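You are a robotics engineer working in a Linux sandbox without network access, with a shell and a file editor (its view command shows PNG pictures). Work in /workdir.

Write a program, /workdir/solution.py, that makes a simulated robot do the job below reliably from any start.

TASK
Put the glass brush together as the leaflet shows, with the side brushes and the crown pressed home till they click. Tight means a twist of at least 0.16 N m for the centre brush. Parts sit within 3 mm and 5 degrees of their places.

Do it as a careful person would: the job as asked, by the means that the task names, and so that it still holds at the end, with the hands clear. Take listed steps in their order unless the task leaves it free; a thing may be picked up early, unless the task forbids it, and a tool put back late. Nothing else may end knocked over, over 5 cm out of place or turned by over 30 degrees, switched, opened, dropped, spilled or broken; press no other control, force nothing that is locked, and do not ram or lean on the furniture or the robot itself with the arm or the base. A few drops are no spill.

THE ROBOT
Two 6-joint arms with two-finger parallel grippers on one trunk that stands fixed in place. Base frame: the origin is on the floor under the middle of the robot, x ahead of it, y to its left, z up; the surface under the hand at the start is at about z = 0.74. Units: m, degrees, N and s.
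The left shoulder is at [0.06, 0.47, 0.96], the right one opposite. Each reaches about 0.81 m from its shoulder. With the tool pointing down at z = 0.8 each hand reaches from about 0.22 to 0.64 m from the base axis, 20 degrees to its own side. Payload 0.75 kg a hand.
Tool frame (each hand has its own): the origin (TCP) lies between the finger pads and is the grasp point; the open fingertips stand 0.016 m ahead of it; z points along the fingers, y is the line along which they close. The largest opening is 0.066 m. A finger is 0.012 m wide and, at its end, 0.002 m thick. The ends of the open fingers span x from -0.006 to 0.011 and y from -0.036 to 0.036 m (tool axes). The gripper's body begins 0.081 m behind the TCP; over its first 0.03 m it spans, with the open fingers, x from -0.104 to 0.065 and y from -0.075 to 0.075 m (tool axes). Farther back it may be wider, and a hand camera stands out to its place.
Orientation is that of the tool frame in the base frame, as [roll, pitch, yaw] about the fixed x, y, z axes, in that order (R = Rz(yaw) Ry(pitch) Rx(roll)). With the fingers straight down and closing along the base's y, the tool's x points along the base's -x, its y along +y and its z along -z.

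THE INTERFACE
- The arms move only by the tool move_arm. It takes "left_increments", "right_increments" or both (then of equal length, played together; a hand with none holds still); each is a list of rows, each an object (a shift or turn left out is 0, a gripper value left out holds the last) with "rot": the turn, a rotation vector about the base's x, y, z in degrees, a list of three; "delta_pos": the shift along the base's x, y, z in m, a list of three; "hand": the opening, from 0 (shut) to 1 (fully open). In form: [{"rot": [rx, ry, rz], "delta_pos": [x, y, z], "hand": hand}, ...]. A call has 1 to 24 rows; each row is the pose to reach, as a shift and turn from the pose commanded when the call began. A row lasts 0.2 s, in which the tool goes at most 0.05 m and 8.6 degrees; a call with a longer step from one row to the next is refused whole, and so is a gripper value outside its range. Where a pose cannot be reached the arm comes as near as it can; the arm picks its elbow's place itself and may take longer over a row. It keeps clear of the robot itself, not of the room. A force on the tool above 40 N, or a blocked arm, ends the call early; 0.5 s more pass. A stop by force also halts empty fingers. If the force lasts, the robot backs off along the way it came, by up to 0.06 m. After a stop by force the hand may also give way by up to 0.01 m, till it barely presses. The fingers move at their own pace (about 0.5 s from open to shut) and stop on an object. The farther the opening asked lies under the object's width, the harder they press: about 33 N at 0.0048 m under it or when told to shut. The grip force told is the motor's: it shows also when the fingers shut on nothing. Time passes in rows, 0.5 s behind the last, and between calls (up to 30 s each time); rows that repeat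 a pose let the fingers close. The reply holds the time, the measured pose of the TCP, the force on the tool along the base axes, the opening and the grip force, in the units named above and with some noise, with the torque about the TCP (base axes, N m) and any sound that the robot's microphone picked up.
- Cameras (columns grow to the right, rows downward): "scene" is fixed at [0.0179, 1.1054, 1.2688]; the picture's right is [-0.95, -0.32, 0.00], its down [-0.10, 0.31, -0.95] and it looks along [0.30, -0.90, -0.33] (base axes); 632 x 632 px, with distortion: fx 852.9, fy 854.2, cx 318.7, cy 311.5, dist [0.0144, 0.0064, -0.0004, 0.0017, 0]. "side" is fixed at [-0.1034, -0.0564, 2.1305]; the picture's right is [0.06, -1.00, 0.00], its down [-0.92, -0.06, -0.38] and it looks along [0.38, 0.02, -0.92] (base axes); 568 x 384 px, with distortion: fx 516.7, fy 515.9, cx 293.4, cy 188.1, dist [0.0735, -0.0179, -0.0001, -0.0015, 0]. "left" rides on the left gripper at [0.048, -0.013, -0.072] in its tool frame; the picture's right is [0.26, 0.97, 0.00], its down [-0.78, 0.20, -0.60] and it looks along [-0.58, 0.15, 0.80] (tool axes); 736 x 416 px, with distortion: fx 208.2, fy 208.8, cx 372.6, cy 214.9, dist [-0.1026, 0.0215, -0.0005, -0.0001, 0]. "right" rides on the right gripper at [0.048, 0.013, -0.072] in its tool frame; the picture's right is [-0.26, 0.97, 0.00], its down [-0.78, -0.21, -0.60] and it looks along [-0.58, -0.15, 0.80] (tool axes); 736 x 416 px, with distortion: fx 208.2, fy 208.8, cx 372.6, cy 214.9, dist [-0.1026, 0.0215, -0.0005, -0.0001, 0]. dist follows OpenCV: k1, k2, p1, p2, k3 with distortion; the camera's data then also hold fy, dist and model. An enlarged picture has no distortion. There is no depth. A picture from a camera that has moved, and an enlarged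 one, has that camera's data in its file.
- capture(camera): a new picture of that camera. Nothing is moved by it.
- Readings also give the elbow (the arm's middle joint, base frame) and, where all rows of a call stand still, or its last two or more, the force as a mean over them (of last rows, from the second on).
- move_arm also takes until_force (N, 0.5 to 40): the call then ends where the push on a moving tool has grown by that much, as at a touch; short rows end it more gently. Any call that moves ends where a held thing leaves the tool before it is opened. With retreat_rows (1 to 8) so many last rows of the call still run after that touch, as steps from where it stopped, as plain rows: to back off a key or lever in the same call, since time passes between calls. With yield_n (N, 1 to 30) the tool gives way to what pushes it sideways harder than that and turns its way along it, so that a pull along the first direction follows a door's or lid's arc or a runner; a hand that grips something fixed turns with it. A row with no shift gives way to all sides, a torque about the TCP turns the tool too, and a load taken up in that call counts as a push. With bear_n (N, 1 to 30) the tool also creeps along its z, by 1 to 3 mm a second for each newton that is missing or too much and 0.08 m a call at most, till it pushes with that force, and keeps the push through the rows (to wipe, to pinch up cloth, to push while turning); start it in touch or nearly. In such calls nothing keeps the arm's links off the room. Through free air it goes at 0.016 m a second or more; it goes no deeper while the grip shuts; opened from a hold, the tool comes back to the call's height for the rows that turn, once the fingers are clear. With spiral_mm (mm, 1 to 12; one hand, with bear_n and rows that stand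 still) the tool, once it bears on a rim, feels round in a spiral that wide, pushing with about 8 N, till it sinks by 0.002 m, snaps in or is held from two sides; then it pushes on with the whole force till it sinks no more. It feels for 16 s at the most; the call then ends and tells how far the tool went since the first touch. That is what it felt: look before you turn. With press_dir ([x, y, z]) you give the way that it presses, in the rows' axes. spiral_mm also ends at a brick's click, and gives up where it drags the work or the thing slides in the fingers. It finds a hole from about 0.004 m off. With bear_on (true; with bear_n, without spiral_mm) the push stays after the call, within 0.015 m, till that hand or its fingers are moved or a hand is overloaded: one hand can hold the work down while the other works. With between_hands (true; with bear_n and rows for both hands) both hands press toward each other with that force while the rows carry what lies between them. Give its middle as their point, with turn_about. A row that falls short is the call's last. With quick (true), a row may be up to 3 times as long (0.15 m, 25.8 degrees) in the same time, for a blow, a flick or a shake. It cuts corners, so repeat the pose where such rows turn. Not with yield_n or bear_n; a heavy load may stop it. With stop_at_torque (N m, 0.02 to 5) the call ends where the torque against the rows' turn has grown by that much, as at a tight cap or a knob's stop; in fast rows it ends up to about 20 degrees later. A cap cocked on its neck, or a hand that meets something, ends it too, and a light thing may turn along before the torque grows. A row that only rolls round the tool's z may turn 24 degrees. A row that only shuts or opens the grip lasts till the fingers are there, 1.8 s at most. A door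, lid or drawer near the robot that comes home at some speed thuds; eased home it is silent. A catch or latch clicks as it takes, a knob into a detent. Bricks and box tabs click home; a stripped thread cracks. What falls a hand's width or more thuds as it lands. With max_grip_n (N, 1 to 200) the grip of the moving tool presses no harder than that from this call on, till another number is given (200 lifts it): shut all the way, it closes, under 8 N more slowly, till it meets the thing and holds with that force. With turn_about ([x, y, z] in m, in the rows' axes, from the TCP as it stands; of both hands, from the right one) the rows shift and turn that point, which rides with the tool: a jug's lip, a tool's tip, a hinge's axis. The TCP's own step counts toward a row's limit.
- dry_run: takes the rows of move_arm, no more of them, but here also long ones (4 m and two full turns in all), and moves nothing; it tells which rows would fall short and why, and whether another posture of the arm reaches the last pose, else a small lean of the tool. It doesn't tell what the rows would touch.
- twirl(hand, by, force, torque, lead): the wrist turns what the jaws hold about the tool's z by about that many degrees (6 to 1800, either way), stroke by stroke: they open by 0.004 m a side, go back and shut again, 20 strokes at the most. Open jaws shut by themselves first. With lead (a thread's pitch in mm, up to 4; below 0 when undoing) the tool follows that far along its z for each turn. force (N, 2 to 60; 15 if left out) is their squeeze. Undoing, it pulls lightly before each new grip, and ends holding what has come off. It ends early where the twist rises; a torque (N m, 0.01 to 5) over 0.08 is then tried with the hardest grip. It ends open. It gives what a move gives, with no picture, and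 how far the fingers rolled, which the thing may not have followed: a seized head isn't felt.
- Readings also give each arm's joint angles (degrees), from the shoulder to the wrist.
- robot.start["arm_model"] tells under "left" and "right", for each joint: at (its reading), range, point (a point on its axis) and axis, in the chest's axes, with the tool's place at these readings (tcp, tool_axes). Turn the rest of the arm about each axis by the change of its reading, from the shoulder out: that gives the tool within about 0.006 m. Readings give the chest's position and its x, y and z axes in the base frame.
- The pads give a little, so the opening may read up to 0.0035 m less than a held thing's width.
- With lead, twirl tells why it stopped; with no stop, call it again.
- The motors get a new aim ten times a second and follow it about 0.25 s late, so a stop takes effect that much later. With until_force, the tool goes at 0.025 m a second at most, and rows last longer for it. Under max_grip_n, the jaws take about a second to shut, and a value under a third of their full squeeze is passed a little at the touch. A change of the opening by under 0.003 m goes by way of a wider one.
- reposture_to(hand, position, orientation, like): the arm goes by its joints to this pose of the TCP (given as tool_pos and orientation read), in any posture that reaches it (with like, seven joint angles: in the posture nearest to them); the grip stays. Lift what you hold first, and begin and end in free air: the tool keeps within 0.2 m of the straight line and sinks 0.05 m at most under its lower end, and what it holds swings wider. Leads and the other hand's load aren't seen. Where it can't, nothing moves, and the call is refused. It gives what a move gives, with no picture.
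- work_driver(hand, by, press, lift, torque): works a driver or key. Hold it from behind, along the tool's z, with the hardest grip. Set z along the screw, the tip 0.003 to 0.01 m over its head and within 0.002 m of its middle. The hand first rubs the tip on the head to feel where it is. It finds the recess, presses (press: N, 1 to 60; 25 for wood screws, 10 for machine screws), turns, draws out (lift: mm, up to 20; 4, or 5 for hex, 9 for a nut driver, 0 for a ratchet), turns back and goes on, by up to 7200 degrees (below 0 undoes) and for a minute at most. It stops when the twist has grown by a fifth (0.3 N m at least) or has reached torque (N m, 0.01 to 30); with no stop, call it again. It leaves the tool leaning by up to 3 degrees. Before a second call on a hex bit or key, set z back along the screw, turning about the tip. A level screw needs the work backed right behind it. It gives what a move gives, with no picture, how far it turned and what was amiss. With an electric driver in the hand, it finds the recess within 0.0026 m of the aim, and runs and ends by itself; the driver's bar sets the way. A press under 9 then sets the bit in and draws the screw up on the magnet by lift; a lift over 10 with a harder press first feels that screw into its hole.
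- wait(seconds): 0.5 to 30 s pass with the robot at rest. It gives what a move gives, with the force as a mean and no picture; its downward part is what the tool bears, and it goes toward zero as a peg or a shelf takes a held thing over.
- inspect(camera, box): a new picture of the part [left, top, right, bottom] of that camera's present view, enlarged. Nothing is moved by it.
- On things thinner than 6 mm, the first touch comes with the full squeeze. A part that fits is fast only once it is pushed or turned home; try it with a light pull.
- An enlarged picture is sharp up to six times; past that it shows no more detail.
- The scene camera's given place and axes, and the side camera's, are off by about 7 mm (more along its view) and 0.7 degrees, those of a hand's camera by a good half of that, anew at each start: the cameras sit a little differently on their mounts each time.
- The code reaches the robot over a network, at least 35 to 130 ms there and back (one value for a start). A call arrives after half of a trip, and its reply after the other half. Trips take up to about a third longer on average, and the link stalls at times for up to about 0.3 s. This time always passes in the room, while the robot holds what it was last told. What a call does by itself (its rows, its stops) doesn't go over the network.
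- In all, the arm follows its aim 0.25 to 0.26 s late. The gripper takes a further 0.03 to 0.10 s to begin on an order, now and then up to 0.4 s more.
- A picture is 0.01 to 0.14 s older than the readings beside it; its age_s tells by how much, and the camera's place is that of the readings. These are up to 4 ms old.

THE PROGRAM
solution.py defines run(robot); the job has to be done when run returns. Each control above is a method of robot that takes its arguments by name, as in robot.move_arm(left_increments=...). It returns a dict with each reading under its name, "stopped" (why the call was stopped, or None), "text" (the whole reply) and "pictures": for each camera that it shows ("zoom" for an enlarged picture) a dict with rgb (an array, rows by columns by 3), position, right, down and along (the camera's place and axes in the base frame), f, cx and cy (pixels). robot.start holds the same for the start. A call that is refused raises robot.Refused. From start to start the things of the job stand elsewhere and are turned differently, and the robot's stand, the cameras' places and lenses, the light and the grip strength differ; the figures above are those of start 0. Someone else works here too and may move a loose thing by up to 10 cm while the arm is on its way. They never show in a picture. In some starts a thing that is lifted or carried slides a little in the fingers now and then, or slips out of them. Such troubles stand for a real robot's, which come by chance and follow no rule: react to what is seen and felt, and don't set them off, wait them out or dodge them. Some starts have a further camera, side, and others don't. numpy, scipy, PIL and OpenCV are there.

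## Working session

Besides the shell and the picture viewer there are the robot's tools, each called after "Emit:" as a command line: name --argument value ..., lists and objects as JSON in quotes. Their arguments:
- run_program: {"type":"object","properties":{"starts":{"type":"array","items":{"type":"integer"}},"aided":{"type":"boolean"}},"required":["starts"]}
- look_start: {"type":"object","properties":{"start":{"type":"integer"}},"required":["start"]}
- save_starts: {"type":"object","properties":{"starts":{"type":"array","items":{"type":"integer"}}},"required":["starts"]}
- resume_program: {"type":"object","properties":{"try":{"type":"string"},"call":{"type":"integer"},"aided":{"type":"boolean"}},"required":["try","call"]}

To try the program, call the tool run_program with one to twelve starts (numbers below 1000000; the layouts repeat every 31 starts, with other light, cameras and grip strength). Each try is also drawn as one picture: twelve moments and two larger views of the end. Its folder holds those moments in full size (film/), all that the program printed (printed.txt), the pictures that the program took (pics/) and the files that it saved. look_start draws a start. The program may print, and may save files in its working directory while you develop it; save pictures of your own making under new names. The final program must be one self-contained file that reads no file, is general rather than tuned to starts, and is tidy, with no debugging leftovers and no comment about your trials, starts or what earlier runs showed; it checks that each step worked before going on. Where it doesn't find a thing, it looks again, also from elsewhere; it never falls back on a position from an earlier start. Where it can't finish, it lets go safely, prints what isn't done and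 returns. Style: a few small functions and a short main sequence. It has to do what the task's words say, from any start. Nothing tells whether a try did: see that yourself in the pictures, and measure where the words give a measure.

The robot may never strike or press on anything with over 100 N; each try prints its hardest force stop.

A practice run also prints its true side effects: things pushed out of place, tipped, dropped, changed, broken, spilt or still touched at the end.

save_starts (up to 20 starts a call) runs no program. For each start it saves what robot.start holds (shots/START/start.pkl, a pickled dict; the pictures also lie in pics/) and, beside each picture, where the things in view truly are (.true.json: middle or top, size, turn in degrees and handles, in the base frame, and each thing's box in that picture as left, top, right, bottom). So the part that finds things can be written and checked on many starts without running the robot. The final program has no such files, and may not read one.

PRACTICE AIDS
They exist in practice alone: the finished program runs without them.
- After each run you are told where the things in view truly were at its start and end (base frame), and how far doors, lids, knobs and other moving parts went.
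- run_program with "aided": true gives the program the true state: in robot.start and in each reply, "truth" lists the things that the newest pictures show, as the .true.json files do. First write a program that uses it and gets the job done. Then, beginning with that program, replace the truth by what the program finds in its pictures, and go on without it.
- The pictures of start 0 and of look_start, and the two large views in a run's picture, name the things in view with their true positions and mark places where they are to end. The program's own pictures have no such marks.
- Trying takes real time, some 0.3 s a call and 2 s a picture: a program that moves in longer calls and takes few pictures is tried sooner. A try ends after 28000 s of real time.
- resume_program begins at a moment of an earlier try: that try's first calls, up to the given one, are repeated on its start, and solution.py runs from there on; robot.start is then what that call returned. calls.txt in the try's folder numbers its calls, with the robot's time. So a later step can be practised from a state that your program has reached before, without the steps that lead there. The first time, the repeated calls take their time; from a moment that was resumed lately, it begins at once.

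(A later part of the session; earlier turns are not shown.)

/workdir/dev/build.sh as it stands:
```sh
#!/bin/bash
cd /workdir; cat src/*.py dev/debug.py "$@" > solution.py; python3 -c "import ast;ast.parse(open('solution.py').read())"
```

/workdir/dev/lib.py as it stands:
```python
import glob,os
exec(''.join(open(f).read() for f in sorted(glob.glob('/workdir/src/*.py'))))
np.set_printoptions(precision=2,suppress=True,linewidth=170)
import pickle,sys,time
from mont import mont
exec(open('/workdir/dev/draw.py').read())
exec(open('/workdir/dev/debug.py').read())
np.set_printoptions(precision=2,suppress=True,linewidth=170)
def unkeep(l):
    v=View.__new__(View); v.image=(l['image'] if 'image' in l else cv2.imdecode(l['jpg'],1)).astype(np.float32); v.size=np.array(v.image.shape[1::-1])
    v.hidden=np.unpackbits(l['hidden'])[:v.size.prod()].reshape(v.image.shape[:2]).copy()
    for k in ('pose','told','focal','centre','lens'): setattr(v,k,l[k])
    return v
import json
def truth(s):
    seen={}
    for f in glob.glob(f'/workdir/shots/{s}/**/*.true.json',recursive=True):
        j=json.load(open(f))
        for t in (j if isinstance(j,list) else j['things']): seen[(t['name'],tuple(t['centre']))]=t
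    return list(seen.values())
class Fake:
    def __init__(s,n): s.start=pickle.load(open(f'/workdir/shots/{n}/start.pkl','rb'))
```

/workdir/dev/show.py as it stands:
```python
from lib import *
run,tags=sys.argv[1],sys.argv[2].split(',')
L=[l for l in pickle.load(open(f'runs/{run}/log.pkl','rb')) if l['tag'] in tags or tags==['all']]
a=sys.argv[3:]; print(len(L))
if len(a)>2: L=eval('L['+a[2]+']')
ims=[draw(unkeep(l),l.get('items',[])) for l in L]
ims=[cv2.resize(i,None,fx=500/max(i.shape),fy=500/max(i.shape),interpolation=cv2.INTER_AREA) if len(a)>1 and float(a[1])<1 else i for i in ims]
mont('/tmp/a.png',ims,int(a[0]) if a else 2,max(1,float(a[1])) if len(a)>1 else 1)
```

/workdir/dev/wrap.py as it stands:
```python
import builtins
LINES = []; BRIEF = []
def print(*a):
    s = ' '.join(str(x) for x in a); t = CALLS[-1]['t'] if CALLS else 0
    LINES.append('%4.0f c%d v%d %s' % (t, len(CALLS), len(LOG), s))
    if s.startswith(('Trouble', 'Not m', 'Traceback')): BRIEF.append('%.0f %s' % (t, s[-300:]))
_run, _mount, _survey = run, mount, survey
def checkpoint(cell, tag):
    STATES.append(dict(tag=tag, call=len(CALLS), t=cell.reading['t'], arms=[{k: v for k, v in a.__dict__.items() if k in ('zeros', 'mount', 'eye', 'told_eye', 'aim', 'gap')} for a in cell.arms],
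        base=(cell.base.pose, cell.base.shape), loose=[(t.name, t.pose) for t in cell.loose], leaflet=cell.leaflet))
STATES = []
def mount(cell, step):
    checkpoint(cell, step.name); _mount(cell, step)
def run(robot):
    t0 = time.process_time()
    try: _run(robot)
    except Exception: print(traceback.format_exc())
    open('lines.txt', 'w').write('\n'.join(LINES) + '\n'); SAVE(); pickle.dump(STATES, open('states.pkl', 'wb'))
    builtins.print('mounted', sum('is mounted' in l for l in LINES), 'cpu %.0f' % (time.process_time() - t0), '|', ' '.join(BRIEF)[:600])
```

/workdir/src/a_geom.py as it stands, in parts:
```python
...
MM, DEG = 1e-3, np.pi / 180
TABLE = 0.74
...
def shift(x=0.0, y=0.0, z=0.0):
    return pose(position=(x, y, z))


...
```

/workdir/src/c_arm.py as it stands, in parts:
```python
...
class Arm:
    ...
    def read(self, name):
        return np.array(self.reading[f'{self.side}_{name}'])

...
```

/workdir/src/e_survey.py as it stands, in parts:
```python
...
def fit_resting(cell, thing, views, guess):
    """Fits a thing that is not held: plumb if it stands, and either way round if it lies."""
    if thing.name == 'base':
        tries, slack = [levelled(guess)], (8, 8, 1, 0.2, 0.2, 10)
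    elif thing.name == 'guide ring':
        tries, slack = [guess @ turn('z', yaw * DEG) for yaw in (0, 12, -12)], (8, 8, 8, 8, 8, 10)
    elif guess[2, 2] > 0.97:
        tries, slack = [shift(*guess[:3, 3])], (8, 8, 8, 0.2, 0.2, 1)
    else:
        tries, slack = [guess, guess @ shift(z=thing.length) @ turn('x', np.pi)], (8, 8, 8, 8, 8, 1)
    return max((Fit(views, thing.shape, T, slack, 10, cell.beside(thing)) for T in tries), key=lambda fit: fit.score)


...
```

```bash
cd /workdir; python3 - <<'EOF'
s=open('src/e_survey.py').read()
a="        tries, slack = [shift(*guess[:3, 3])], (8, 8, 8, 0.2, 0.2, 1)"
assert a in s
s=s.replace(a,"        height = guess[2, 3] if guess[2, 3] > TABLE + 18 * MM else TABLE + 3 * MM\n        tries, slack = [shift(*guess[:2, 3], height)], (8, 8, 1, 0.2, 0.2, 1)")
open('src/e_survey.py','w').write(s)
EOF
dev/build.sh dev/wrap.py
```

```text
(no output)
```

Emit:
run_program --starts '[0,1,2,3,6,7]' --aided true

```text
start 0: the program ran to its end; ended at 1922 s after 665 calls; force stops 1, the hardest at 41 N; side effects: gb crown is still touched; picture: runs/017_start0/film.png
truly, at the start (base frame, m): brush base middle [0.444, -0.076, 0.763], turned -86.0 degrees; guide ring middle [0.478, -0.444, 0.754], turned 84.0 degrees; centre brush middle [0.563, -0.223, 0.827], turned 56.0 degrees; crown brush middle [0.352, -0.223, 0.767], turned 101.0 degrees; side brush middle [0.363, 0.31, 0.819], turned -31.0 degrees; side brush middle [0.526, 0.063, 0.819], turned -153.0 degrees; side brush middle [0.341, 0.023, 0.763], turned 79.0 degrees; side brush middle [0.411, 0.2, 0.771], turned 98.0 degrees; side brush board middle [0.433, 0.185, 0.753], turned -92.0 degrees; centre brush board middle [0.435, -0.34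, 0.752], turned -90.0 degrees
truly, at the end (base frame, m): brush base middle [0.437, -0.077, 0.763], turned 176.0 degrees; guide ring middle [0.478, -0.444, 0.754], turned 84.0 degrees; centre brush middle [0.437, -0.077, 0.857], turned -34.0 degrees; crown brush middle [0.426, -0.05, 0.993], turned -140.0 degrees; side brush middle [0.363, 0.31, 0.819], turned -31.0 degrees; side brush middle [0.526, 0.063, 0.819], turned -153.0 degrees; side brush middle [0.341, 0.024, 0.763], turned 81.0 degrees; side brush middle [0.411, 0.2, 0.771], turned 98.0 degrees; side brush board middle [0.433, 0.185, 0.753], turned -92.0 degrees; glass brush leaflet middle [0.726, -0.138, 0.873], turned -91.0 degrees; centre brush board middle [0.435, -0.34, 0.752], turned -90.0 degrees
mounted 1 cpu 146 | 301 Trouble: the centre brush is not where it was seen. 473 Trouble: the centre brush is not where it was seen. 998 Trouble: the base is not where it should be. 1200 Trouble: the crown is not where it should be. 1331 Trouble: the crown is not where it should be. 1452 Trouble: the crown is not where it should be. 1576 Trouble: the crown is not where it should be. 1760 Trouble: the crown is not where it should be. 1922 Trouble: the crown is not where it should be. 1922 Not mounted: crown, red brush, red brush, blue brush, blue brush, guide ring 1922 Trouble: no spot to put the crown down. 1922 T

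start 1: the program ran to its end; ended at 1409 s after 521 calls; force stops 0; side effects: none; picture: runs/017_start1/film.png
truly, at the start (base frame, m): brush base middle [0.467, -0.055, 0.763], turned -80.0 degrees; guide ring middle [0.383, -0.472, 0.753], turned 130.0 degrees; centre brush middle [0.568, -0.37, 0.767], turned -101.0 degrees; crown brush middle [0.535, -0.213, 0.759], turned 121.0 degrees; side brush middle [0.331, 0.159, 0.771], turned -177.0 degrees; side brush middle [0.318, -0.069, 0.819], turned -63.0 degrees; side brush middle [0.463, 0.327, 0.819], turned -95.0 degrees; side brush middle [0.527, 0.153, 0.819], turned 18.0 degrees; side brush board middle [0.324, 0.178, 0.753], turned -91.0 degrees; centre brush board middle [0.38, -0.338, 0.752], turned -92.0 degrees; glass brush leaflet middle [0.698, -0.061, 0.873], turned -96.0 degrees
truly, at the end (base frame, m): brush base middle [0.462, -0.058, 0.763], turned -78.0 degrees; guide ring middle [0.463, -0.058, 0.908], turned -78.0 degrees; centre brush middle [0.462, -0.058, 0.857], turned -7.0 degrees; crown brush middle [0.462, -0.058, 0.951], turned 137.0 degrees; side brush middle [0.511, -0.09, 0.843], turned 152.0 degrees; side brush middle [0.43, -0.107, 0.843], turned -66.0 degrees; side brush middle [0.494, -0.01, 0.843], turned -79.0 degrees; side brush middle [0.414, -0.026, 0.843], turned 15.0 degrees; centre brush board middle [0.38, -0.338, 0.752], turned -92.0 degrees; side brush board middle [0.324, 0.178, 0.753], turned -91.0 degrees
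mounted 7 cpu 66 |

start 2: the program ran to its end; ended at 1953 s after 687 calls; force stops 0; side effects: none; picture: runs/017_start2/film.png
truly, at the start (base frame, m): brush base middle [0.476, -0.114, 0.763], turned -89.0 degrees; guide ring middle [0.485, -0.483, 0.753], turned -120.0 degrees; centre brush middle [0.582, -0.307, 0.827], turned 116.0 degrees; crown brush middle [0.469, -0.267, 0.767], turned 88.0 degrees; side brush middle [0.566, 0.148, 0.819], turned 12.0 degrees; side brush middle [0.367, 0.273, 0.819], turned -176.0 degrees; side brush middle [0.525, 0.063, 0.819], turned 170.0 degrees; side brush middle [0.503, 0.279, 0.819], turned -116.0 degrees; side brush board middle [0.407, 0.114, 0.753], turned -73.0 degrees; centre brush board middle [0.421, -0.395, 0.752], turned -86.0 degrees
truly, at the end (base frame, m): brush base middle [0.477, -0.117, 0.763], turned -139.0 degrees; guide ring middle [0.477, -0.117, 0.908], turned -49.0 degrees; centre brush middle [0.477, -0.117, 0.857], turned -10.0 degrees; crown brush middle [0.476, -0.117, 0.952], turned 94.0 degrees; side brush middle [0.48, -0.059, 0.843], turned 7.0 degrees; side brush middle [0.419, -0.113, 0.843], turned -100.0 degrees; side brush middle [0.534, -0.121, 0.843], turned -135.0 degrees; side brush middle [0.473, -0.175, 0.843], turned -129.0 degrees; centre brush board middle [0.421, -0.395, 0.752], turned -86.0 degrees
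mounted 7 cpu 111 | 334 Trouble: the centre brush is not where it was seen. 445 Trouble: the centre brush is not where it was seen. 554 Trouble: the centre brush is not where it was seen. 940 Trouble: the base is not where it should be. 1728 Trouble: the right arm was stopped: stopped in row 9 (right hand): the held thing left the tool; the commanded pose is now the measured one.

start 3: the program ran to its end; ended at 1213 s after 419 calls; force stops 0; side effects: gb crown is still touched; picture: runs/017_start3/film.png
truly, at the start (base frame, m): brush base middle [0.405, -0.11, 0.763], turned -90.0 degrees; guide ring middle [0.337, -0.546, 0.752], turned -36.0 degrees; centre brush middle [0.413, -0.315, 0.835], turned 1.0 degrees; crown brush middle [0.462, -0.238, 0.759], turned 109.0 degrees; side brush middle [0.416, 0.244, 0.819], turned -63.0 degrees; side brush middle [0.467, 0.164, 0.771], turned -30.0 degrees; side brush middle [0.467, 0.041, 0.77], turned 158.0 degrees; side brush middle [0.354, 0.023, 0.819], turned -21.0 degrees; side brush board middle [0.385, 0.14, 0.753], turned -90.0 degrees; centre brush board middle [0.387, -0.411, 0.752], turned -105.0 degrees; glass brush leaflet middle [0.677, -0.2, 0.873], turned -82.0 degrees
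truly, at the end (base frame, m): brush base middle [0.404, -0.109, 0.763], turned -95.0 degrees; guide ring middle [0.337, -0.546, 0.752], turned -36.0 degrees; centre brush middle [0.404, -0.109, 0.857], turned 23.0 degrees; crown brush middle [0.332, -0.4, 1.124], turned -36.0 degrees; side brush middle [0.416, 0.244, 0.819], turned -63.0 degrees; side brush middle [0.467, 0.164, 0.771], turned -30.0 degrees; side brush middle [0.464, 0.042, 0.77], turned 157.0 degrees; side brush middle [0.354, 0.023, 0.819], turned -21.0 degrees; centre brush board middle [0.387, -0.411, 0.752], turned -105.0 degrees
mounted 1 cpu 91 | 585 Trouble: no hand can bring the crown to its place. 673 Trouble: the crown is not where it was seen. 813 Trouble: the crown is not where it should be. 936 Trouble: the crown is not where it should be. 1131 Trouble: the crown does not go in. 1213 Trouble: no spot to put the crown down. 1213 Not mounted: crown, red brush, red brush, blue brush, blue brush, guide ring 1213 Trouble: no spot to put the crown down. 1213 Trouble: no spot to put the crown down. 1213 Trouble: no spot to put the crown down.

start 6: the program ran to its end; ended at 910 s after 286 calls; force stops 0; side effects: none; picture: runs/017_start6/film.png
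truly, at the start (base frame, m): brush base middle [0.446, -0.001, 0.763], turned -88.0 degrees; guide ring middle [0.518, -0.342, 0.754], turned 75.0 degrees; centre brush middle [0.553, -0.22, 0.827], turned 83.0 degrees; crown brush middle [0.601, -0.138, 0.759], turned -56.0 degrees; side brush middle [0.483, 0.387, 0.819], turned -27.0 degrees; side brush middle [0.559, 0.294, 0.819], turned 86.0 degrees; side brush middle [0.439, 0.239, 0.773], turned 34.0 degrees; side brush middle [0.366, 0.132, 0.819], turned 169.0 degrees; side brush board middle [0.422, 0.24, 0.753], turned -94.0 degrees; centre brush board middle [0.429, -0.269, 0.752], turned -91.0 degrees
truly, at the end (base frame, m): brush base middle [0.446, -0.001, 0.763], turned -88.0 degrees; guide ring middle [0.518, -0.342, 0.754], turned 75.0 degrees; centre brush middle [0.553, -0.22, 0.827], turned 83.0 degrees; crown brush middle [0.601, -0.138, 0.759], turned -56.0 degrees; side brush middle [0.483, 0.387, 0.819], turned -27.0 degrees; side brush middle [0.559, 0.294, 0.819], turned 86.0 degrees; side brush middle [0.439, 0.239, 0.773], turned 34.0 degrees; side brush middle [0.366, 0.132, 0.819], turned 169.0 degrees; centre brush board middle [0.429, -0.269, 0.752], turned -91.0 degrees; side brush board middle [0.422, 0.24, 0.753], turned -94.0 degrees
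mounted 0 cpu 88 | 324 Trouble: the centre brush is not where it was seen. 416 Trouble: the centre brush is not where it was seen. 527 Trouble: the centre brush is not where it was seen. 636 Trouble: the centre brush is not where it was seen. 800 Trouble: the centre brush is not where it was seen. 901 Trouble: the centre brush is not where it was seen. 901 Not mounted: centre brush, crown, red brush, red brush, blue brush, blue brush, guide ring

start 7: the program ran to its end; ended at 1474 s after 517 calls; force stops 0; side effects: none; picture: runs/017_start7/film.png
truly, at the start (base frame, m): brush base middle [0.38, -0.146, 0.763], turned 78.0 degrees; guide ring middle [0.531, -0.466, 0.753], turned -172.0 degrees; centre brush middle [0.582, -0.253, 0.827], turned -5.0 degrees; crown brush middle [0.418, -0.453, 0.767], turned 17.0 degrees; side brush middle [0.364, 0.119, 0.772], turned -34.0 degrees; side brush middle [0.437, 0.28, 0.819], turned -140.0 degrees; side brush middle [0.564, 0.053, 0.819], turned 27.0 degrees; side brush middle [0.561, 0.229, 0.763], turned -24.0 degrees; side brush board middle [0.435, 0.14, 0.753], turned -90.0 degrees; centre brush board middle [0.42, -0.449, 0.752], turned -73.0 degrees
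truly, at the end (base frame, m): brush base middle [0.38, -0.146, 0.763], turned 76.0 degrees; guide ring middle [0.381, -0.145, 0.908], turned -14.0 degrees; centre brush middle [0.38, -0.146, 0.857], turned 19.0 degrees; crown brush middle [0.38, -0.146, 0.951], turned 65.0 degrees; side brush middle [0.41, -0.195, 0.843], turned 154.0 degrees; side brush middle [0.429, -0.115, 0.843], turned -119.0 degrees; side brush middle [0.33, -0.176, 0.843], turned 38.0 degrees; side brush middle [0.35, -0.096, 0.843], turned -138.0 degrees; centre brush board middle [0.42, -0.449, 0.752], turned -73.0 degrees
mounted 7 cpu 75 | 328 Trouble: the centre brush is not where it was seen.
```

```bash
cd /workdir; ls runs | tail -7; grep -v find runs/017_start0/lines.txt | cut -c1-170 | head -75; echo; grep -h calib runs/017_*/lines.txt
```

```text
016_start0
017_start0
017_start1
017_start2
017_start3
017_start6
017_start7
 201 c48 v0 calib [0.5 0.4 0.4 0.4 0.3 0.4] max [1.1 0.8 0.7 0.9 0.6 0.8] last [0.2 0.8] x 1.5
 301 c64 v8  see centre 2 mid [-0.3  0.5 -0.3] rot [ 0.2  0.1 -0. ] s0.56 n626
 301 c64 v10 Trouble: the centre brush is not where it was seen.
 473 c102 v26  see centre 2 mid [ 0.5  2.1 -0.3] rot [ 0.   0.1 -0. ] s0.60 n612
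 473 c102 v28 Trouble: the centre brush is not where it was seen.
 728 c159 v52  see centre 2 mid [ 0.2  1.  -0.9] rot [-0.2 -0.   0. ] s0.58 n662
 728 c159 v54 take centre brush right 15 True cost 0.47
 738 c162 v54  see centre 1 mid [-0.9 -0.1 -0.1] rot [ 0.1 -0.1  0. ] s0.65 n232
 744 c166 v55   grip t744 [ 1.9 -0.1  1.5] F [4.8 1.7 1.4] w28.7 
 765 c172 v55  see centre 2 mid [2.4 0.9 0.3] rot [ 0.4  0.3 -0. ] s0.57 n496
 765 c172 v57  see base 2 mid [-0.1  0.5 -0.5] rot [-0.   0.1 -0.2] s0.80 n597
 768 c174 v57   hover t768 [ 0.3 -0.1  0.3] F [-6.2 -6.  -3.8] w28.7 
 771 c175 v57   down t771 [ 0.3  0.1 -0.2] F [8.  7.3 6. ] w28.7 
 800 c185 v57  see base 2 mid [-0.1 -0.2  0.3] rot [-0.   0.   0.1] s0.79 n608
 800 c185 v59  see centre 2 mid [ 0.3 -0.3 -0.4] rot [-0.1 -0.1  0. ] s0.57 n606
 800 c185 v59   above seat -0.4
 800 c185 v59 strokes right 0 41
 821 c190 v59  see base 1 mid [ 0.3 -0.3  0.3] rot [-0.1 -0.3 -0. ] s0.70 n490
 838 c196 v60   stroke 240 M [-0.07, 0.37, 0.11] [-3.   0.1 -1.1] None
 850 c199 v60  see base 1 mid [-2.8 -1.5 -0.1] rot [ 0.1  0.  -0. ] s0.45 n438
 865 c205 v61   stroke 240 M [0.29, -0.51, -0.04] [ 0.3 -0.7  0.2] None
 877 c208 v61  see base 1 mid [-0.1 -0.1  0. ] rot [-0.1 -0.1  0. ] s0.47 n443
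 892 c214 v62   stroke 240 M [0.17, -0.06, 0.08] [-0.   0.1 -1.6] None
 903 c217 v62  see base 1 mid [ 0.1  0.3 -0. ] rot [ 0.  0. -0.] s0.44 n454
 918 c221 v63   stroke 240 M [-0.53, 0.45, 0.01] [-1.3 -0.9 -1.6] None
 929 c224 v63  see base 1 mid [-1.4  0.2  0. ] rot [-0.  -0.   9.2] s0.48 n452
 946 c230 v64   stroke 240 M [-0.08, 0.17, 0.27] [-1.1 -0.4 -0.9] None
 958 c233 v64  see base 1 mid [-1.3 -0.4  0.1] rot [0.1 0.1 4.9] s0.45 n468
 964 c238 v65   stroke 6 M [0.24, 0.03, -0.37] [-0.6 -0.6 -1.6] stopped in row 3 (right hand): the torque grew by the amount asked; the commanded pose is now the measured
 967 c240 v65  see base 1 mid [-0.2 -0.3 -0.1] rot [-0.1 -0.   9.7] s0.48 n452
 974 c245 v66   stroke 6 M [0.13, -0.32, -0.38] [-0.7 -0.1  2.4] stopped in row 3 (right hand): the torque grew by the amount asked; the commanded pose is now the measure
 998 c253 v66  see base 2 mid [ 0.5 -0.  -0.7] rot [-0.3  0.4 -4.2] s0.21 n590
 998 c253 v68 Trouble: the base is not where it should be.
1092 c272 v76  see base 2 mid [ 1.4  0.5 -1.8] rot [0.5 0.  0.1] s0.55 n603
1092 c272 v78  see centre 2 mid [ 0.4 -0.6 -4.6] rot [-0.4  0.1  0. ] s0.55 n619
1092 c272 v78   above seat -4.6
1092 c272 v78 strokes right 0 41
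1100 c274 v78  see base 1 mid [-0.4 -0.9  1. ] rot [-0.5 -0.1 -0.1] s0.74 n467
1105 c277 v79   stroke 6 M [-0.42, 0.21, -0.32] [0.2 0.1 0. ] stopped in row 3 (right hand): the torque grew by the amount asked; the commanded pose is now the measured o
1108 c279 v79  see base 1 mid [-0.7  0.3  0.1] rot [ 0.   0.  -2.4] s0.73 n436
1114 c284 v80   stroke 6 M [-0.24, 0.06, -0.31] [ 0.3 -0.3  0.4] stopped in row 3 (right hand): the torque grew by the amount asked; the commanded pose is now the measure
1136 c292 v80  see base 2 mid [ 0.4  0.5 -1.1] rot [-0.1  0.4 -0. ] s0.58 n607
1136 c292 v82  see centre 2 mid [ 0.1  0.7 -0.4] rot [ 0.  -0.1  0. ] s0.49 n576
1136 c292 v82   above seat -0.4
1136 c292 v82 The centre brush is mounted.
1153 c296 v82  see crown 2 mid [ 0.9 -1.1 -1.5] rot [-9.5  0.8  0. ] s0.32 n195
1153 c296 v84 take crown right 15 True cost 0.84
1166 c299 v84  see crown 1 mid [-0.8 -0.5 -0.6] rot [0. 0. 0.] s0.31 n85
1171 c302 v85   grip t1171 [ 0.1  0.6 -0.4] F [ 1.1 -0.5 -1. ] w29.7 
1200 c310 v85  see crown 2 mid [ 4.4 -1.8 15.8] rot [ 5.2 -0.   4.6] s0.20 n39
1200 c310 v87 Trouble: the crown is not where it should be.
1331 c340 v95  see crown 2 mid [ 4.2 -2.9  3.1] rot [-5.8  7.5  4.8] s0.19 n100
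1331 c340 v97 Trouble: the crown is not where it should be.
1452 c368 v105  see crown 2 mid [6.9 9.7 1.5] rot [ 1.6  8.1 -3.9] s0.18 n110
1452 c368 v107 Trouble: the crown is not where it should be.
1576 c397 v115  see crown 2 mid [ 7.3 10.2  0.3] rot [-2.   3.5  0. ] s0.20 n103
1576 c397 v117 Trouble: the crown is not where it should be.
1694 c424 v125  see crown 2 mid [  5.9 -13.    4.7] rot [ 0.4 -1.2  4.4] s0.25 n85
1694 c424 v127  see base 2 mid [-0.1  0.4 -0.8] rot [ 0.1 -0.2 -0.2] s0.68 n906
1701 c428 v127   hover t1701 [ 0.3  0.1 -0.2] F [3.4 3.1 1.1] w28.7 
1703 c429 v127   down t1703 [ 0.7  1.  13.9] F [ 2.5  1.8 10.9] w28.7 
1721 c435 v127  see crown 2 mid [-3.   5.3  4.5] rot [-6.1  7.4 -0.1] s0.33 n71
1721 c435 v129  see base 2 mid [-0.3 -0.4 -0.1] rot [ 0.1 -0.   0. ] s0.66 n728
1726 c438 v129   hover t1726 [-0.1  0.2 -0.1] F [-2.3 -1.1 -1.5] w28.7 
1729 c439 v129   down t1729 [1.9 1.4 7. ] F [13.5 12.8  8. ] w28.7 
1730 c440 v129   press t1730 [1.8 1.5 6.9] F [0.5 1.  4.1] w28.7 
1731 c441 v129   press t1731 [1.8 1.5 6.8] F [-0.4  0.5  6.4] w28.7 
1732 c442 v129   press t1732 [1.8 1.7 6.4] F [-9.4 -8.4  4.7] w28.7 
1734 c443 v129   press t1734 [2.  1.5 4.7] F [-8.6 -7.4  6.7] w28.7 
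1735 c444 v129   press t1735 [2.2 1.8 4.6] F [-9.1 -8.1 10.9] w28.7 
1736 c445 v129   press t1736 [2.2 1.7 4.5] F [-10.6  -9.4  13.7] w28.7 
1737 c446 v129   press t1737 [2.3 1.8 4.5] F [-12.3 -10.8  16.5] w28.7 
1738 c447 v129   press t1738 [2.7 2.1 4.3] F [ 4.1  4.1 32.6] w28.7 
1739 c448 v129   press t1739 [2.6 2.1 4.3] F [-7.7 -6.4 27.7] w28.7 
1741 c449 v129   press t1741 [2.7 2.2 4.2] F [-0.3 -1.4 36.4] w28.7 

 201 c48 v0 calib [0.5 0.4 0.4 0.4 0.3 0.4] max [1.1 0.8 0.7 0.9 0.6 0.8] last [0.2 0.8] x 1.5
 202 c48 v0 calib [0.4 0.4 0.3 0.3 0.3 0.2] max [0.8 0.6 0.6 0.8 0.6 0.3] last [0.3 0.1] x 1.3
 218 c52 v0 calib [0.3 0.7 0.5 0.3 0.5 0.3] max [0.8 2.3 1.1 0.5 1.  0.6] last [0.1 0.1] x 1.4
 210 c52 v0 calib [0.4 0.3 0.3 0.3 0.4 0.2] max [0.7 0.7 0.7 0.6 1.  0.6] last [0.5 0.2] x 2.1
 214 c51 v0 calib [0.5 0.6 0.3 0.5 0.4 0.5] max [1.2 1.4 0.6 1.  1.  1.1] last [0.4 0.1] x 1.4
 213 c51 v0 calib [0.3 0.4 0.3 0.4 0.5 0.3] max [0.6 0.7 0.7 0.9 1.1 0.8] last [0.3 0.7] x 2.3
```

```bash
cd /workdir; ls -ld --time-style=full-iso runs/017*| cut -c30-; for s in 1 2 7 3; do echo == $s; grep -E "stroke|crown|above" runs/017_start$s/lines.txt | grep -v find | cut -c1-118 | head -$([ $s = 3 ] && echo 34 || echo 21); done; export PYTHONPATH=$PYTHONPATH:dev; python3 dev/show.py 017_start0 crown 5 0.5 :15
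```

```text
 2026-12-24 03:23:37.116670533 +0000 runs/017_start0
 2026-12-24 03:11:37.664640188 +0000 runs/017_start1
 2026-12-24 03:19:05.116659060 +0000 runs/017_start2
 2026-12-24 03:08:47.348633004 +0000 runs/017_start3
 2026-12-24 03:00:38.168612371 +0000 runs/017_start6
 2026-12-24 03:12:32.904642517 +0000 runs/017_start7
== 1
 451 c112 v18   above seat -0.5
 451 c112 v18 strokes right 20 21
 475 c120 v19   stroke 120 M [-0.35, 0.36, -0.12] [ 0.3  0.2 -1.3] None
 491 c125 v20   stroke 120 M [0.38, -0.35, 0.18] [ 0.9 -0.1  0. ] None
 511 c132 v21   stroke 120 M [0.34, -0.1, 0.06] [ 0.3 -0.2 -3.3] None
 531 c139 v22   stroke 120 M [0.53, -0.37, 0.2] [ 0.6 -0.1 -3. ] None
 551 c145 v23   stroke 120 M [0.35, -0.27, 0.21] [-0.3 -0.2 -1.5] None
 569 c151 v24   stroke 120 M [-0.08, 0.17, -0.01] [ 0.3 -0.3 -1. ] None
 590 c158 v25   stroke 120 M [0.34, -0.42, 0.12] [-0.4 -0.  -0.5] None
 610 c165 v26   stroke 120 M [-0.19, -0.06, 0.02] [-0.2 -0.9 -1.6] None
 631 c172 v27   stroke 120 M [-0.27, 0.34, -0.17] [-0.7 -2.7 -0.7] None
 645 c179 v28   stroke 6 M [0.13, -0.45, -0.35] [-1.7  0.1  0.2] stopped in row 3 (right hand): the torque grew by the
 656 c186 v29   stroke 6 M [0.06, -0.32, -0.34] [-2.3  1.   2.4] stopped in row 3 (right hand): the torque grew by the
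 676 c193 v31   above seat -0.3
 691 c196 v31  see crown 2 mid [-0.2 -1.6 -3.9] rot [ 0.  0. -0.] s0.64 n200
 691 c196 v33 take crown right 15 True cost 0.98
 703 c199 v33  see crown 1 mid [ 0.7  0.5 -0.7] rot [0. 0. 0.] s0.70 n84
 736 c209 v34  see crown 2 mid [-1.1 -0.2  1. ] rot [0.5 0.7 0. ] s0.50 n156
 774 c224 v38  see crown 2 mid [-0.1 -0.4  0.7] rot [ 0.7 -0.6  0. ] s0.75 n197
 774 c224 v38   above seat 0.7
 774 c224 v38 The crown is mounted.
== 2
 733 c169 v45   above seat -0.0
 733 c169 v45 strokes right 0 41
 773 c180 v46   stroke 240 M [0.08, 0.29, 0.02] [-1.1 -1.1 -1. ] None
 802 c189 v47   stroke 240 M [-0.08, 0.27, 0.05] [-0.8  0.9  2.8] None
 831 c198 v48   stroke 240 M [-0.36, 0.41, 0.0] [-0.2  0.4  1.6] None
 858 c206 v49   stroke 240 M [-0.35, 0.55, 0.08] [-0.2 -0.2 -1.1] None
 886 c215 v50   stroke 240 M [-0.05, 0.0, 0.17] [-0.6  0.1 -1.9] None
 905 c223 v51   stroke 18 M [0.03, -0.08, -0.31] [ 0.6 -0.1  2.4] stopped in row 4 (right hand): the torque grew by th
 916 c230 v52   stroke 6 M [-0.28, 0.23, -0.34] [-0.3  0.7  1.8] stopped in row 3 (right hand): the torque grew by the
1052 c262 v64   above seat -4.6
1052 c262 v64 strokes right 0 41
1070 c269 v65   stroke 6 M [-0.16, 0.03, -0.29] [-0.1  0.  -0.2] stopped in row 3 (right hand): the torque grew by the
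1082 c276 v66   stroke 24 M [-0.26, 0.23, -0.13] [ 5.8 -3.1  4.2] stopped in row 6 (right hand): the torque grew by th
1109 c284 v68   above seat 0.1
1126 c288 v68  see crown 2 mid [-1.2  2.   4.3] rot [ 0.   0.1 -0. ] s0.75 n209
1126 c288 v70 take crown right 0 True cost 0.72
1137 c291 v70  see crown 1 mid [ 0.  -0.1 -0.6] rot [ 0.  0. -0.] s0.66 n65
1178 c304 v71  see crown 2 mid [ 1.3 -0.6  3.8] rot [-0.1  0.2 -0. ] s0.62 n104
1225 c321 v75  see crown 2 mid [-0.3  0.5  1.8] rot [-0.3 -0.3 -0. ] s0.77 n204
1225 c321 v75   above seat 1.8
1225 c321 v75 The crown is mounted.
== 7
 511 c120 v25   above seat -0.0
 511 c120 v25 strokes right 0 41
 545 c130 v26   stroke 240 M [-0.04, 0.24, 0.05] [-0.2 -0.1 -1.4] None
 571 c138 v27   stroke 240 M [0.2, -0.04, 0.06] [ 0.4 -0.5 -1. ] None
 598 c146 v28   stroke 240 M [-0.25, 0.62, 0.04] [-0.2 -0.7 -1.3] None
 625 c154 v29   stroke 240 M [0.17, 0.04, 0.01] [-0.2 -0.8 -0.5] None
 649 c161 v30   stroke 126 M [0.16, -0.24, -0.25] [-0.2 -0.6 -0.1] stopped in row 22 (right hand): the torque grew by 
 664 c169 v31   stroke 6 M [0.37, -0.36, -0.32] [ 0.5 -0.9  3.8] stopped in row 3 (right hand): the torque grew by the
 686 c176 v33   above seat 0.2
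 706 c180 v33  see crown 2 mid [2.1 2.8 3.7] rot [-0.1  0.1  0. ] s0.70 n216
 706 c180 v35 take crown right 0 True cost 0.61
 718 c183 v35  see crown 1 mid [ 0.5 -0.  -1. ] rot [ 0. -0. -0.] s0.65 n67
 752 c194 v36  see crown 2 mid [ 0.5 -0.4  5.9] rot [-0.7 -1.9 -0. ] s0.44 n85
 786 c207 v40  see crown 2 mid [-0.3 -0.   0.4] rot [-1.1  0.3 -0. ] s0.76 n201
 786 c207 v40   above seat 0.4
 786 c207 v40 The crown is mounted.
 952 c259 v50   above seat 0.5
1116 c309 v60   above seat 0.6
1240 c345 v67   above seat 0.2
1347 c381 v74   above seat -0.0
1461 c414 v81   above seat 0.1
== 3
 398 c99 v15   above seat -0.1
 398 c99 v15 strokes right 0 41
 435 c110 v16   stroke 240 M [-0.43, 0.48, 0.04] [-1.1  0.1  0.4] None
 459 c117 v17   stroke 240 M [0.09, 0.11, 0.03] [-0.2 -0.3 -1.1] None
 486 c126 v18   stroke 240 M [-0.15, 0.18, 0.02] [ 0.3 -1.  -0.7] None
 510 c133 v19   stroke 240 M [-0.24, 0.3, 0.09] [ 0.4 -0.5 -0.9] None
 533 c141 v20   stroke 126 M [-0.22, -0.32, -0.34] [-0.5  1.7 -1.1] stopped in row 22 (right hand): the torque grew by
 548 c149 v21   stroke 6 M [0.04, -0.33, -0.33] [-2.4  0.4  3.3] stopped in row 3 (right hand): the torque grew by the
 571 c157 v23   above seat 0.3
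 585 c160 v23  see crown 2 mid [ 1.  -3.2  0.6] rot [4.5 4.3 0. ] s0.31 n195
 585 c160 v25 Trouble: no hand can bring the crown to its place.
 673 c181 v33  see crown 2 mid [-3.5  1.2  8.4] rot [ 8.1  7.2 -0. ] s0.22 n221
 673 c181 v35 Trouble: the crown is not where it was seen.
 764 c201 v43  see crown 2 mid [-1.9  0.1  5.7] rot [-18.6  -6.3  -0. ] s0.30 n184
 764 c201 v45 take crown right 15 True cost 0.96
 776 c204 v45  see crown 1 mid [ 0.6  0.8 -0.6] rot [0. 0. 0.] s0.27 n86
 813 c216 v46  see crown 2 mid [11.7  6.8  3.4] rot [-4.4 -2.6  1.5] s0.17 n105
 813 c216 v48 Trouble: the crown is not where it should be.
 936 c245 v56  see crown 2 mid [9.  6.  5.4] rot [-5.2 -3.7  3.4] s0.19 n87
 936 c245 v58 Trouble: the crown is not where it should be.
1061 c274 v66  see crown 2 mid [10.5  4.8  5.2] rot [-9.1  3.1 -4.3] s0.30 n84
1087 c283 v68  see crown 2 mid [-1.6  1.2  4.1] rot [-3.9  3.3  3.7] s0.29 n83
1118 c292 v70  see crown 2 mid [-1.   1.7  4.5] rot [-2.9 12.7  3.5] s0.25 n68
1131 c299 v72 Trouble: the crown does not go in.
1213 c319 v80 Trouble: no spot to put the crown down.
1213 c319 v80 Not mounted: crown, red brush, red brush, blue brush, blue brush, guide ring
1213 c319 v80 Trouble: no spot to put the crown down.
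1213 c319 v80 Trouble: no spot to put the crown down.
1213 c319 v80 Trouble: no spot to put the crown down.
21
```

View /tmp/a.png

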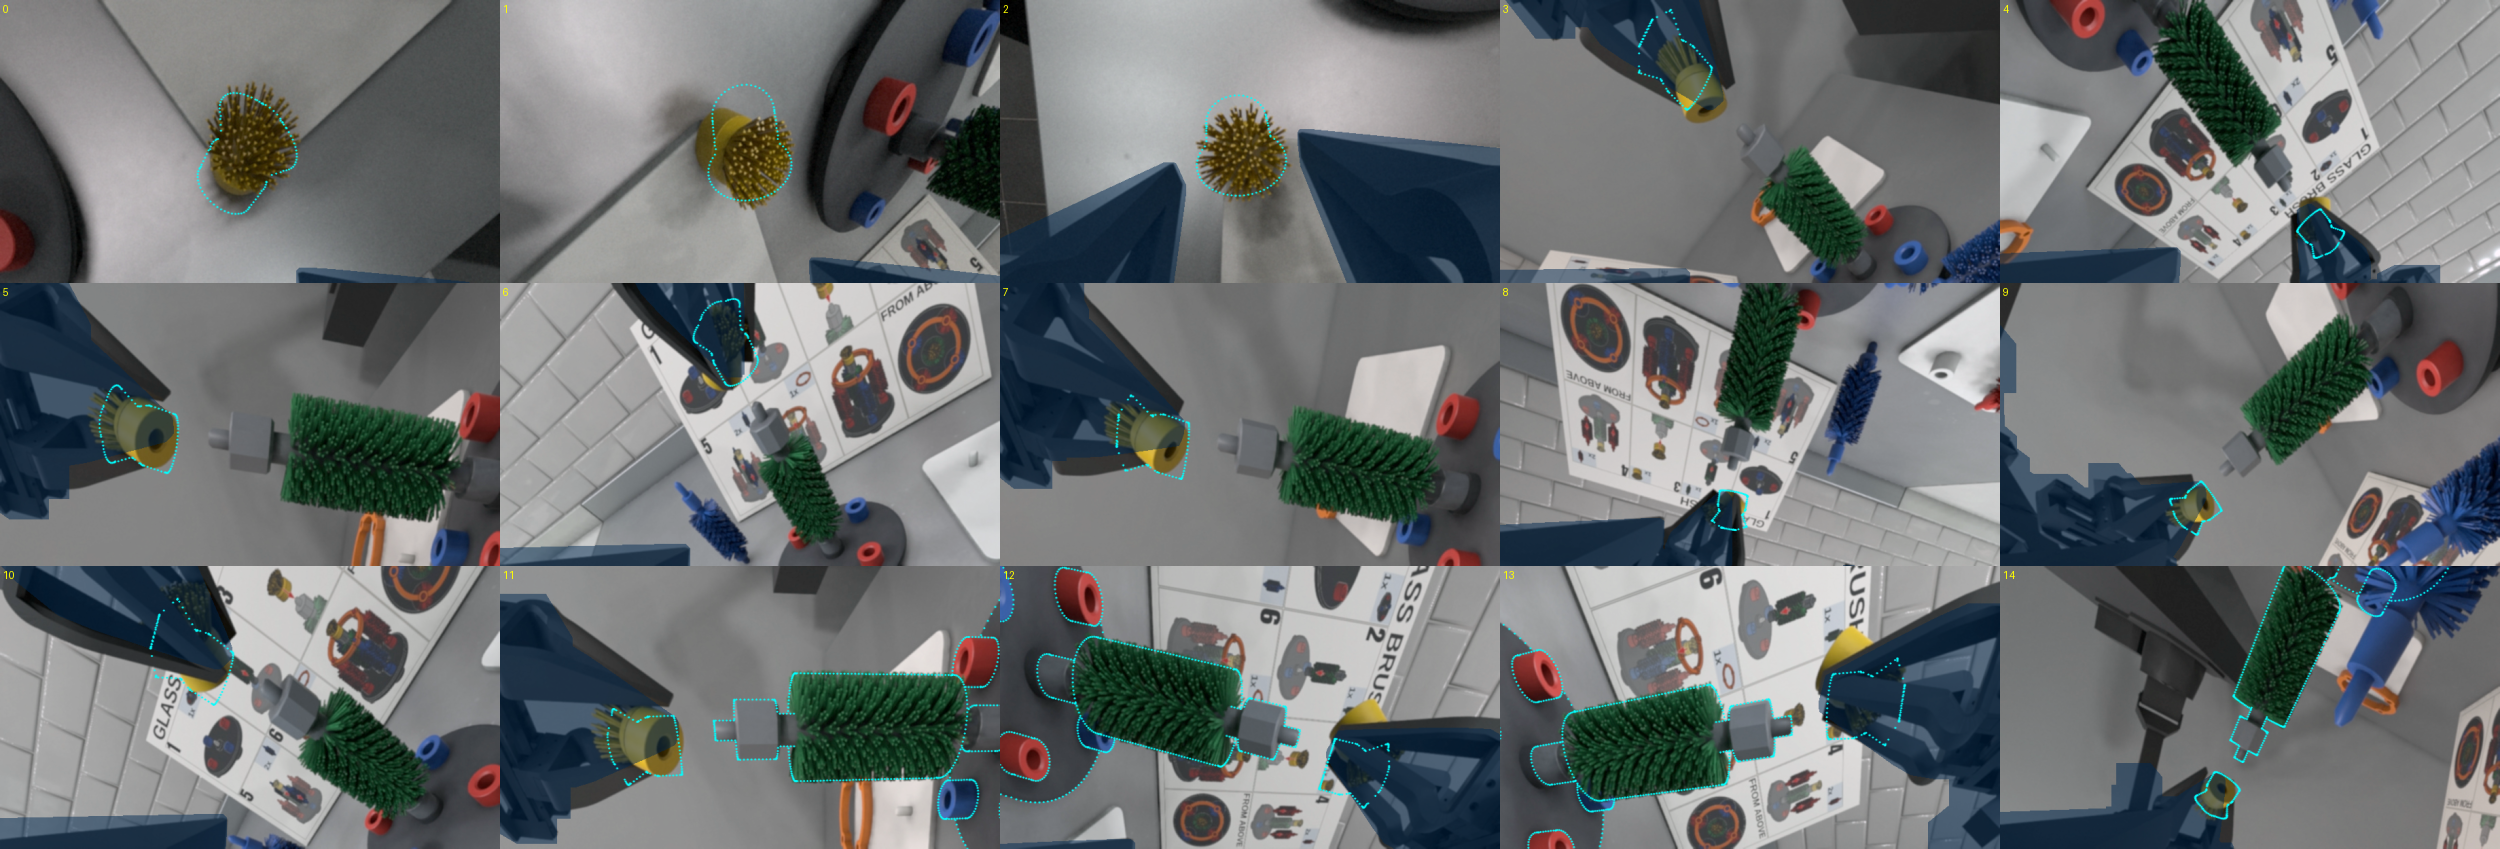

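```bash
cd /workdir; grep -v find runs/017_start2/lines.txt | awk '$1>1640' | cut -c6-125; grep -v find runs/017_start7/lines.txt | awk '$1>786' | grep -E "take|pass|hover|down|press|grip|guide" | cut -c6-110; grep -h "find" runs/017_start2/lines.txt | tail -9
```

```text
c459 v102  see blue b 2 mid [1.9 0.3 1.2] rot [-0.8 -0.6 -0. ] s0.53 n441
c459 v104  see base 2 mid [ 1.   0.2 -1.2] rot [ 0.1 -0.1  0.1] s0.52 n1717
c463 v104   hover t1664 [ 0.2  1.1 -0.3] F [ 0.4  2.1 -1.9] w16.5 
c464 v104   down t1666 [-0.1 -0.1  0.2] F [-4.3  7.3  0.2] w16.5 heard: snap
c473 v104  see base 2 mid [-0.5  0.   1.2] rot [-0.1 -0.1 -0.1] s0.59 n1579
c473 v106  see blue b 2 mid [-0.2 -0.   0.4] rot [ 0.1 -0.   0. ] s0.59 n428
c473 v106   above seat 0.4
c473 v106 The blue brush is mounted.
c476 v106  see guide  2 mid [0.1 0.9 1.1] rot [ 0.4  0.2 -0.4] s0.62 n601
c476 v108 take guide ring right 30 True cost 1.04
c478 v108  see guide  1 mid [-0.5 -0.2  0. ] rot [-0.   0.1 -0.1] s0.86 n249
c481 v109   grip t1722 [-0.2 -0.6  0.7] F [4.1 0.6 0.6] w9.3 
c483 v109 Trouble: the right arm was stopped: stopped in row 9 (right hand): the held thing left the tool; the commanded
c509 v117  see guide  2 mid [-0.8  0.4 -0.6] rot [0.4 0.2 0.4] s0.71 n594
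c509 v119 take guide ring right 30 True cost 1.11
c512 v119  see guide  1 mid [-0.3  0.1  0.7] rot [-0.   0.1 -0.1] s0.84 n249
c515 v120   grip t1863 [-0.2  0.7  0.6] F [-2.  -0.3  0.1] w9.2 
c522 v120  see guide  2 mid [ 0.1 -0.4 -1.6] rot [-5.7  4.   3. ] s0.79 n426
c522 v122  see base 2 mid [-0.6 -0.1 -0.8] rot [-0.1  0.3 -0. ] s0.64 n1612
c526 v122   hover t1899 [-0.1  0.   1.5] F [4.1 4.9 1. ] w8.9 
c527 v122   down t1902 [-0.1 -0.2  3.4] F [ 0.1  0.8 -0.4] w8.9 
c528 v122   press t1903 [ 0.4 -0.3  3. ] F [-2.8 -4.1 -0.4] w8.9 
c529 v122   press t1904 [ 0.2 -0.7  0.4] F [-6.8 -8.2 -1.5] w8.9 
c540 v122  see base 2 mid [-0.4 -0.1  0.6] rot [-0.1  0.   0.1] s0.59 n1570
c540 v124  see guide  2 mid [ 0.9 -0.6 -0.1] rot [ 0.1 -0.1  0.1] s0.71 n446
c540 v124   above seat -0.1
c540 v124 The guide ring is mounted.
c210 v42 take red brush left 90 False cost 1.43
c216 v43   grip t815 [ 1.  -0.5  0.4] F [-5.7  3.1 -0.3] w44.5 
c217 v43 pass 0
c228 v46   grip t863 [ 0.4  1.  -1.5] F [ 5.2 11.7  4. ] w16.5 
c246 v48   hover t917 [ 0.4  0.  -0.4] F [ 0.1 -0.6 -0.4] w16.5 
c247 v48   down t920 [0.4 0.5 1.2] F [5.5 7.4 3.7] w16.5 
c248 v48   press t921 [0.5 0.6 1.2] F [-3.  -3.9  1.7] w16.5 
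c249 v48   press t922 [0.5 0.6 1.1] F [-3.7 -3.   4.4] w16.5 
c250 v48   press t924 [0.3 0.3 0.3] F [-1.9 -1.2  7.7] w16.5 heard: snap
c263 v52 take red brush left 90 False cost 1.22
c270 v53   grip t986 [ 0.6 -0.9  0.5] F [ 3.5 -2.7  1.9] w44.4 
c271 v53 pass 0
c284 v56   grip t1036 [0.1 1.7 1. ] F [-1.3 -0.5 -0.8] w16.5 
c299 v58   hover t1086 [-0.2 -0.2  0. ] F [-3.9 -3.1  0.1] w16.5 
c300 v58   down t1088 [0.4 0.1 0.7] F [1.8 0.4 2. ] w16.5 heard: snap
c313 v62 take blue brush left 45 True cost 1.42
c319 v63   grip t1154 [ 0.  -0.8  1.2] F [ 0.1 -0.7  0.2] w16.5 
c331 v65   hover t1198 [-0.   0.5 -0.8] F [ 2.4 -8.4 -0.2] w16.3 
c332 v65   down t1200 [ 0.  -1.3  1. ] F [  4.6 -16.3   1.3] w16.3 
c333 v65   press t1201 [-0.2 -1.5  1. ] F [-0.3 -0.1  2.4] w16.3 
c334 v65   press t1203 [-0.1 -1.8  0.8] F [-1.5  4.1  3.6] w16.3 
c335 v65   press t1204 [ 0.  -1.6 -0. ] F [-7.  20.7  4.1] w16.3 heard: snap
c351 v69 take blue brush left 45 True cost 1.23
c358 v70   grip t1282 [ 0.5  0.3 -0.1] F [-5.1 -0.1  0. ] w16.3 
c369 v72   hover t1316 [ 0.3 -0.3 -0.6] F [ 3.6 -4.3 -2.1] w16.3 
c370 v72   down t1318 [-0.4  0.1  0.3] F [-6.1  7.8 -2. ] w16.3 
c371 v72   press t1320 [-0.3 -0.   0.5] F [-1.7  2.   0.2] w16.3 
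c372 v72   press t1321 [-0.2 -0.   0.3] F [-10.1  13.2   2.2] w16.3 
c373 v72   press t1322 [-0.4 -0.3 -0.2] F [-7.9  8.1  4.2] w16.3 heard: snap
c384 v74  see guide  2 mid [ 0.2  0.9 -2. ] rot [-0.4 -0.4  0. ] s0.74 n578
c384 v76 take guide ring right 30 True cost 1.07
c387 v76  see guide  1 mid [0.1 0.2 0.3] rot [ 0.1  0.  -0.1] s0.80 n240
c391 v77   grip t1380 [ 0.1  0.7 -0.8] F [ 2.   0.4 -0.6] w8.8 
c401 v77  see guide  2 mid [-0.2 -1.1  0.6] rot [-0.2  0.1  2.9] s0.71 n318
c403 v79   hover t1426 [-0.7 -0.2  0.2] F [-4.9 -2.7 -2.6] w8.8 
c404 v79   down t1429 [0.5 0.4 0.5] F [ 0.  -0.9 -0.8] w8.8 
c414 v81  see guide  2 mid [0.3 0.4 0.1] rot [0.  0.2 0. ] s0.72 n379
c414 v81 The guide ring is mounted.
1027 c258 v62  find crown [ 464.4 -271.4  762.5] s0.39 210
1027 c258 v62  find red br [562.7 145.8 819.8] s0.50 394
1027 c258 v62  find red br [501.3 277.4 820.6] s0.54 308
1027 c258 v62  find blue b [520.8  61.6 820.8] s0.49 388
1027 c258 v62  find blue b [364.4 272.8 819.2] s0.61 269
1027 c258 v62  find guide  [ 478.8 -486.4  753.3] s0.77 1425
1819 c505 v117  find base [ 472.4 -118.4  855.5] s0.60 1968
1819 c505 v117  find guide  [ 583.5 -370.4  891.6] s0.03 28
1819 c505 v117  find guide  [ 500.5 -431.4  754.9] s0.68 1027
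```

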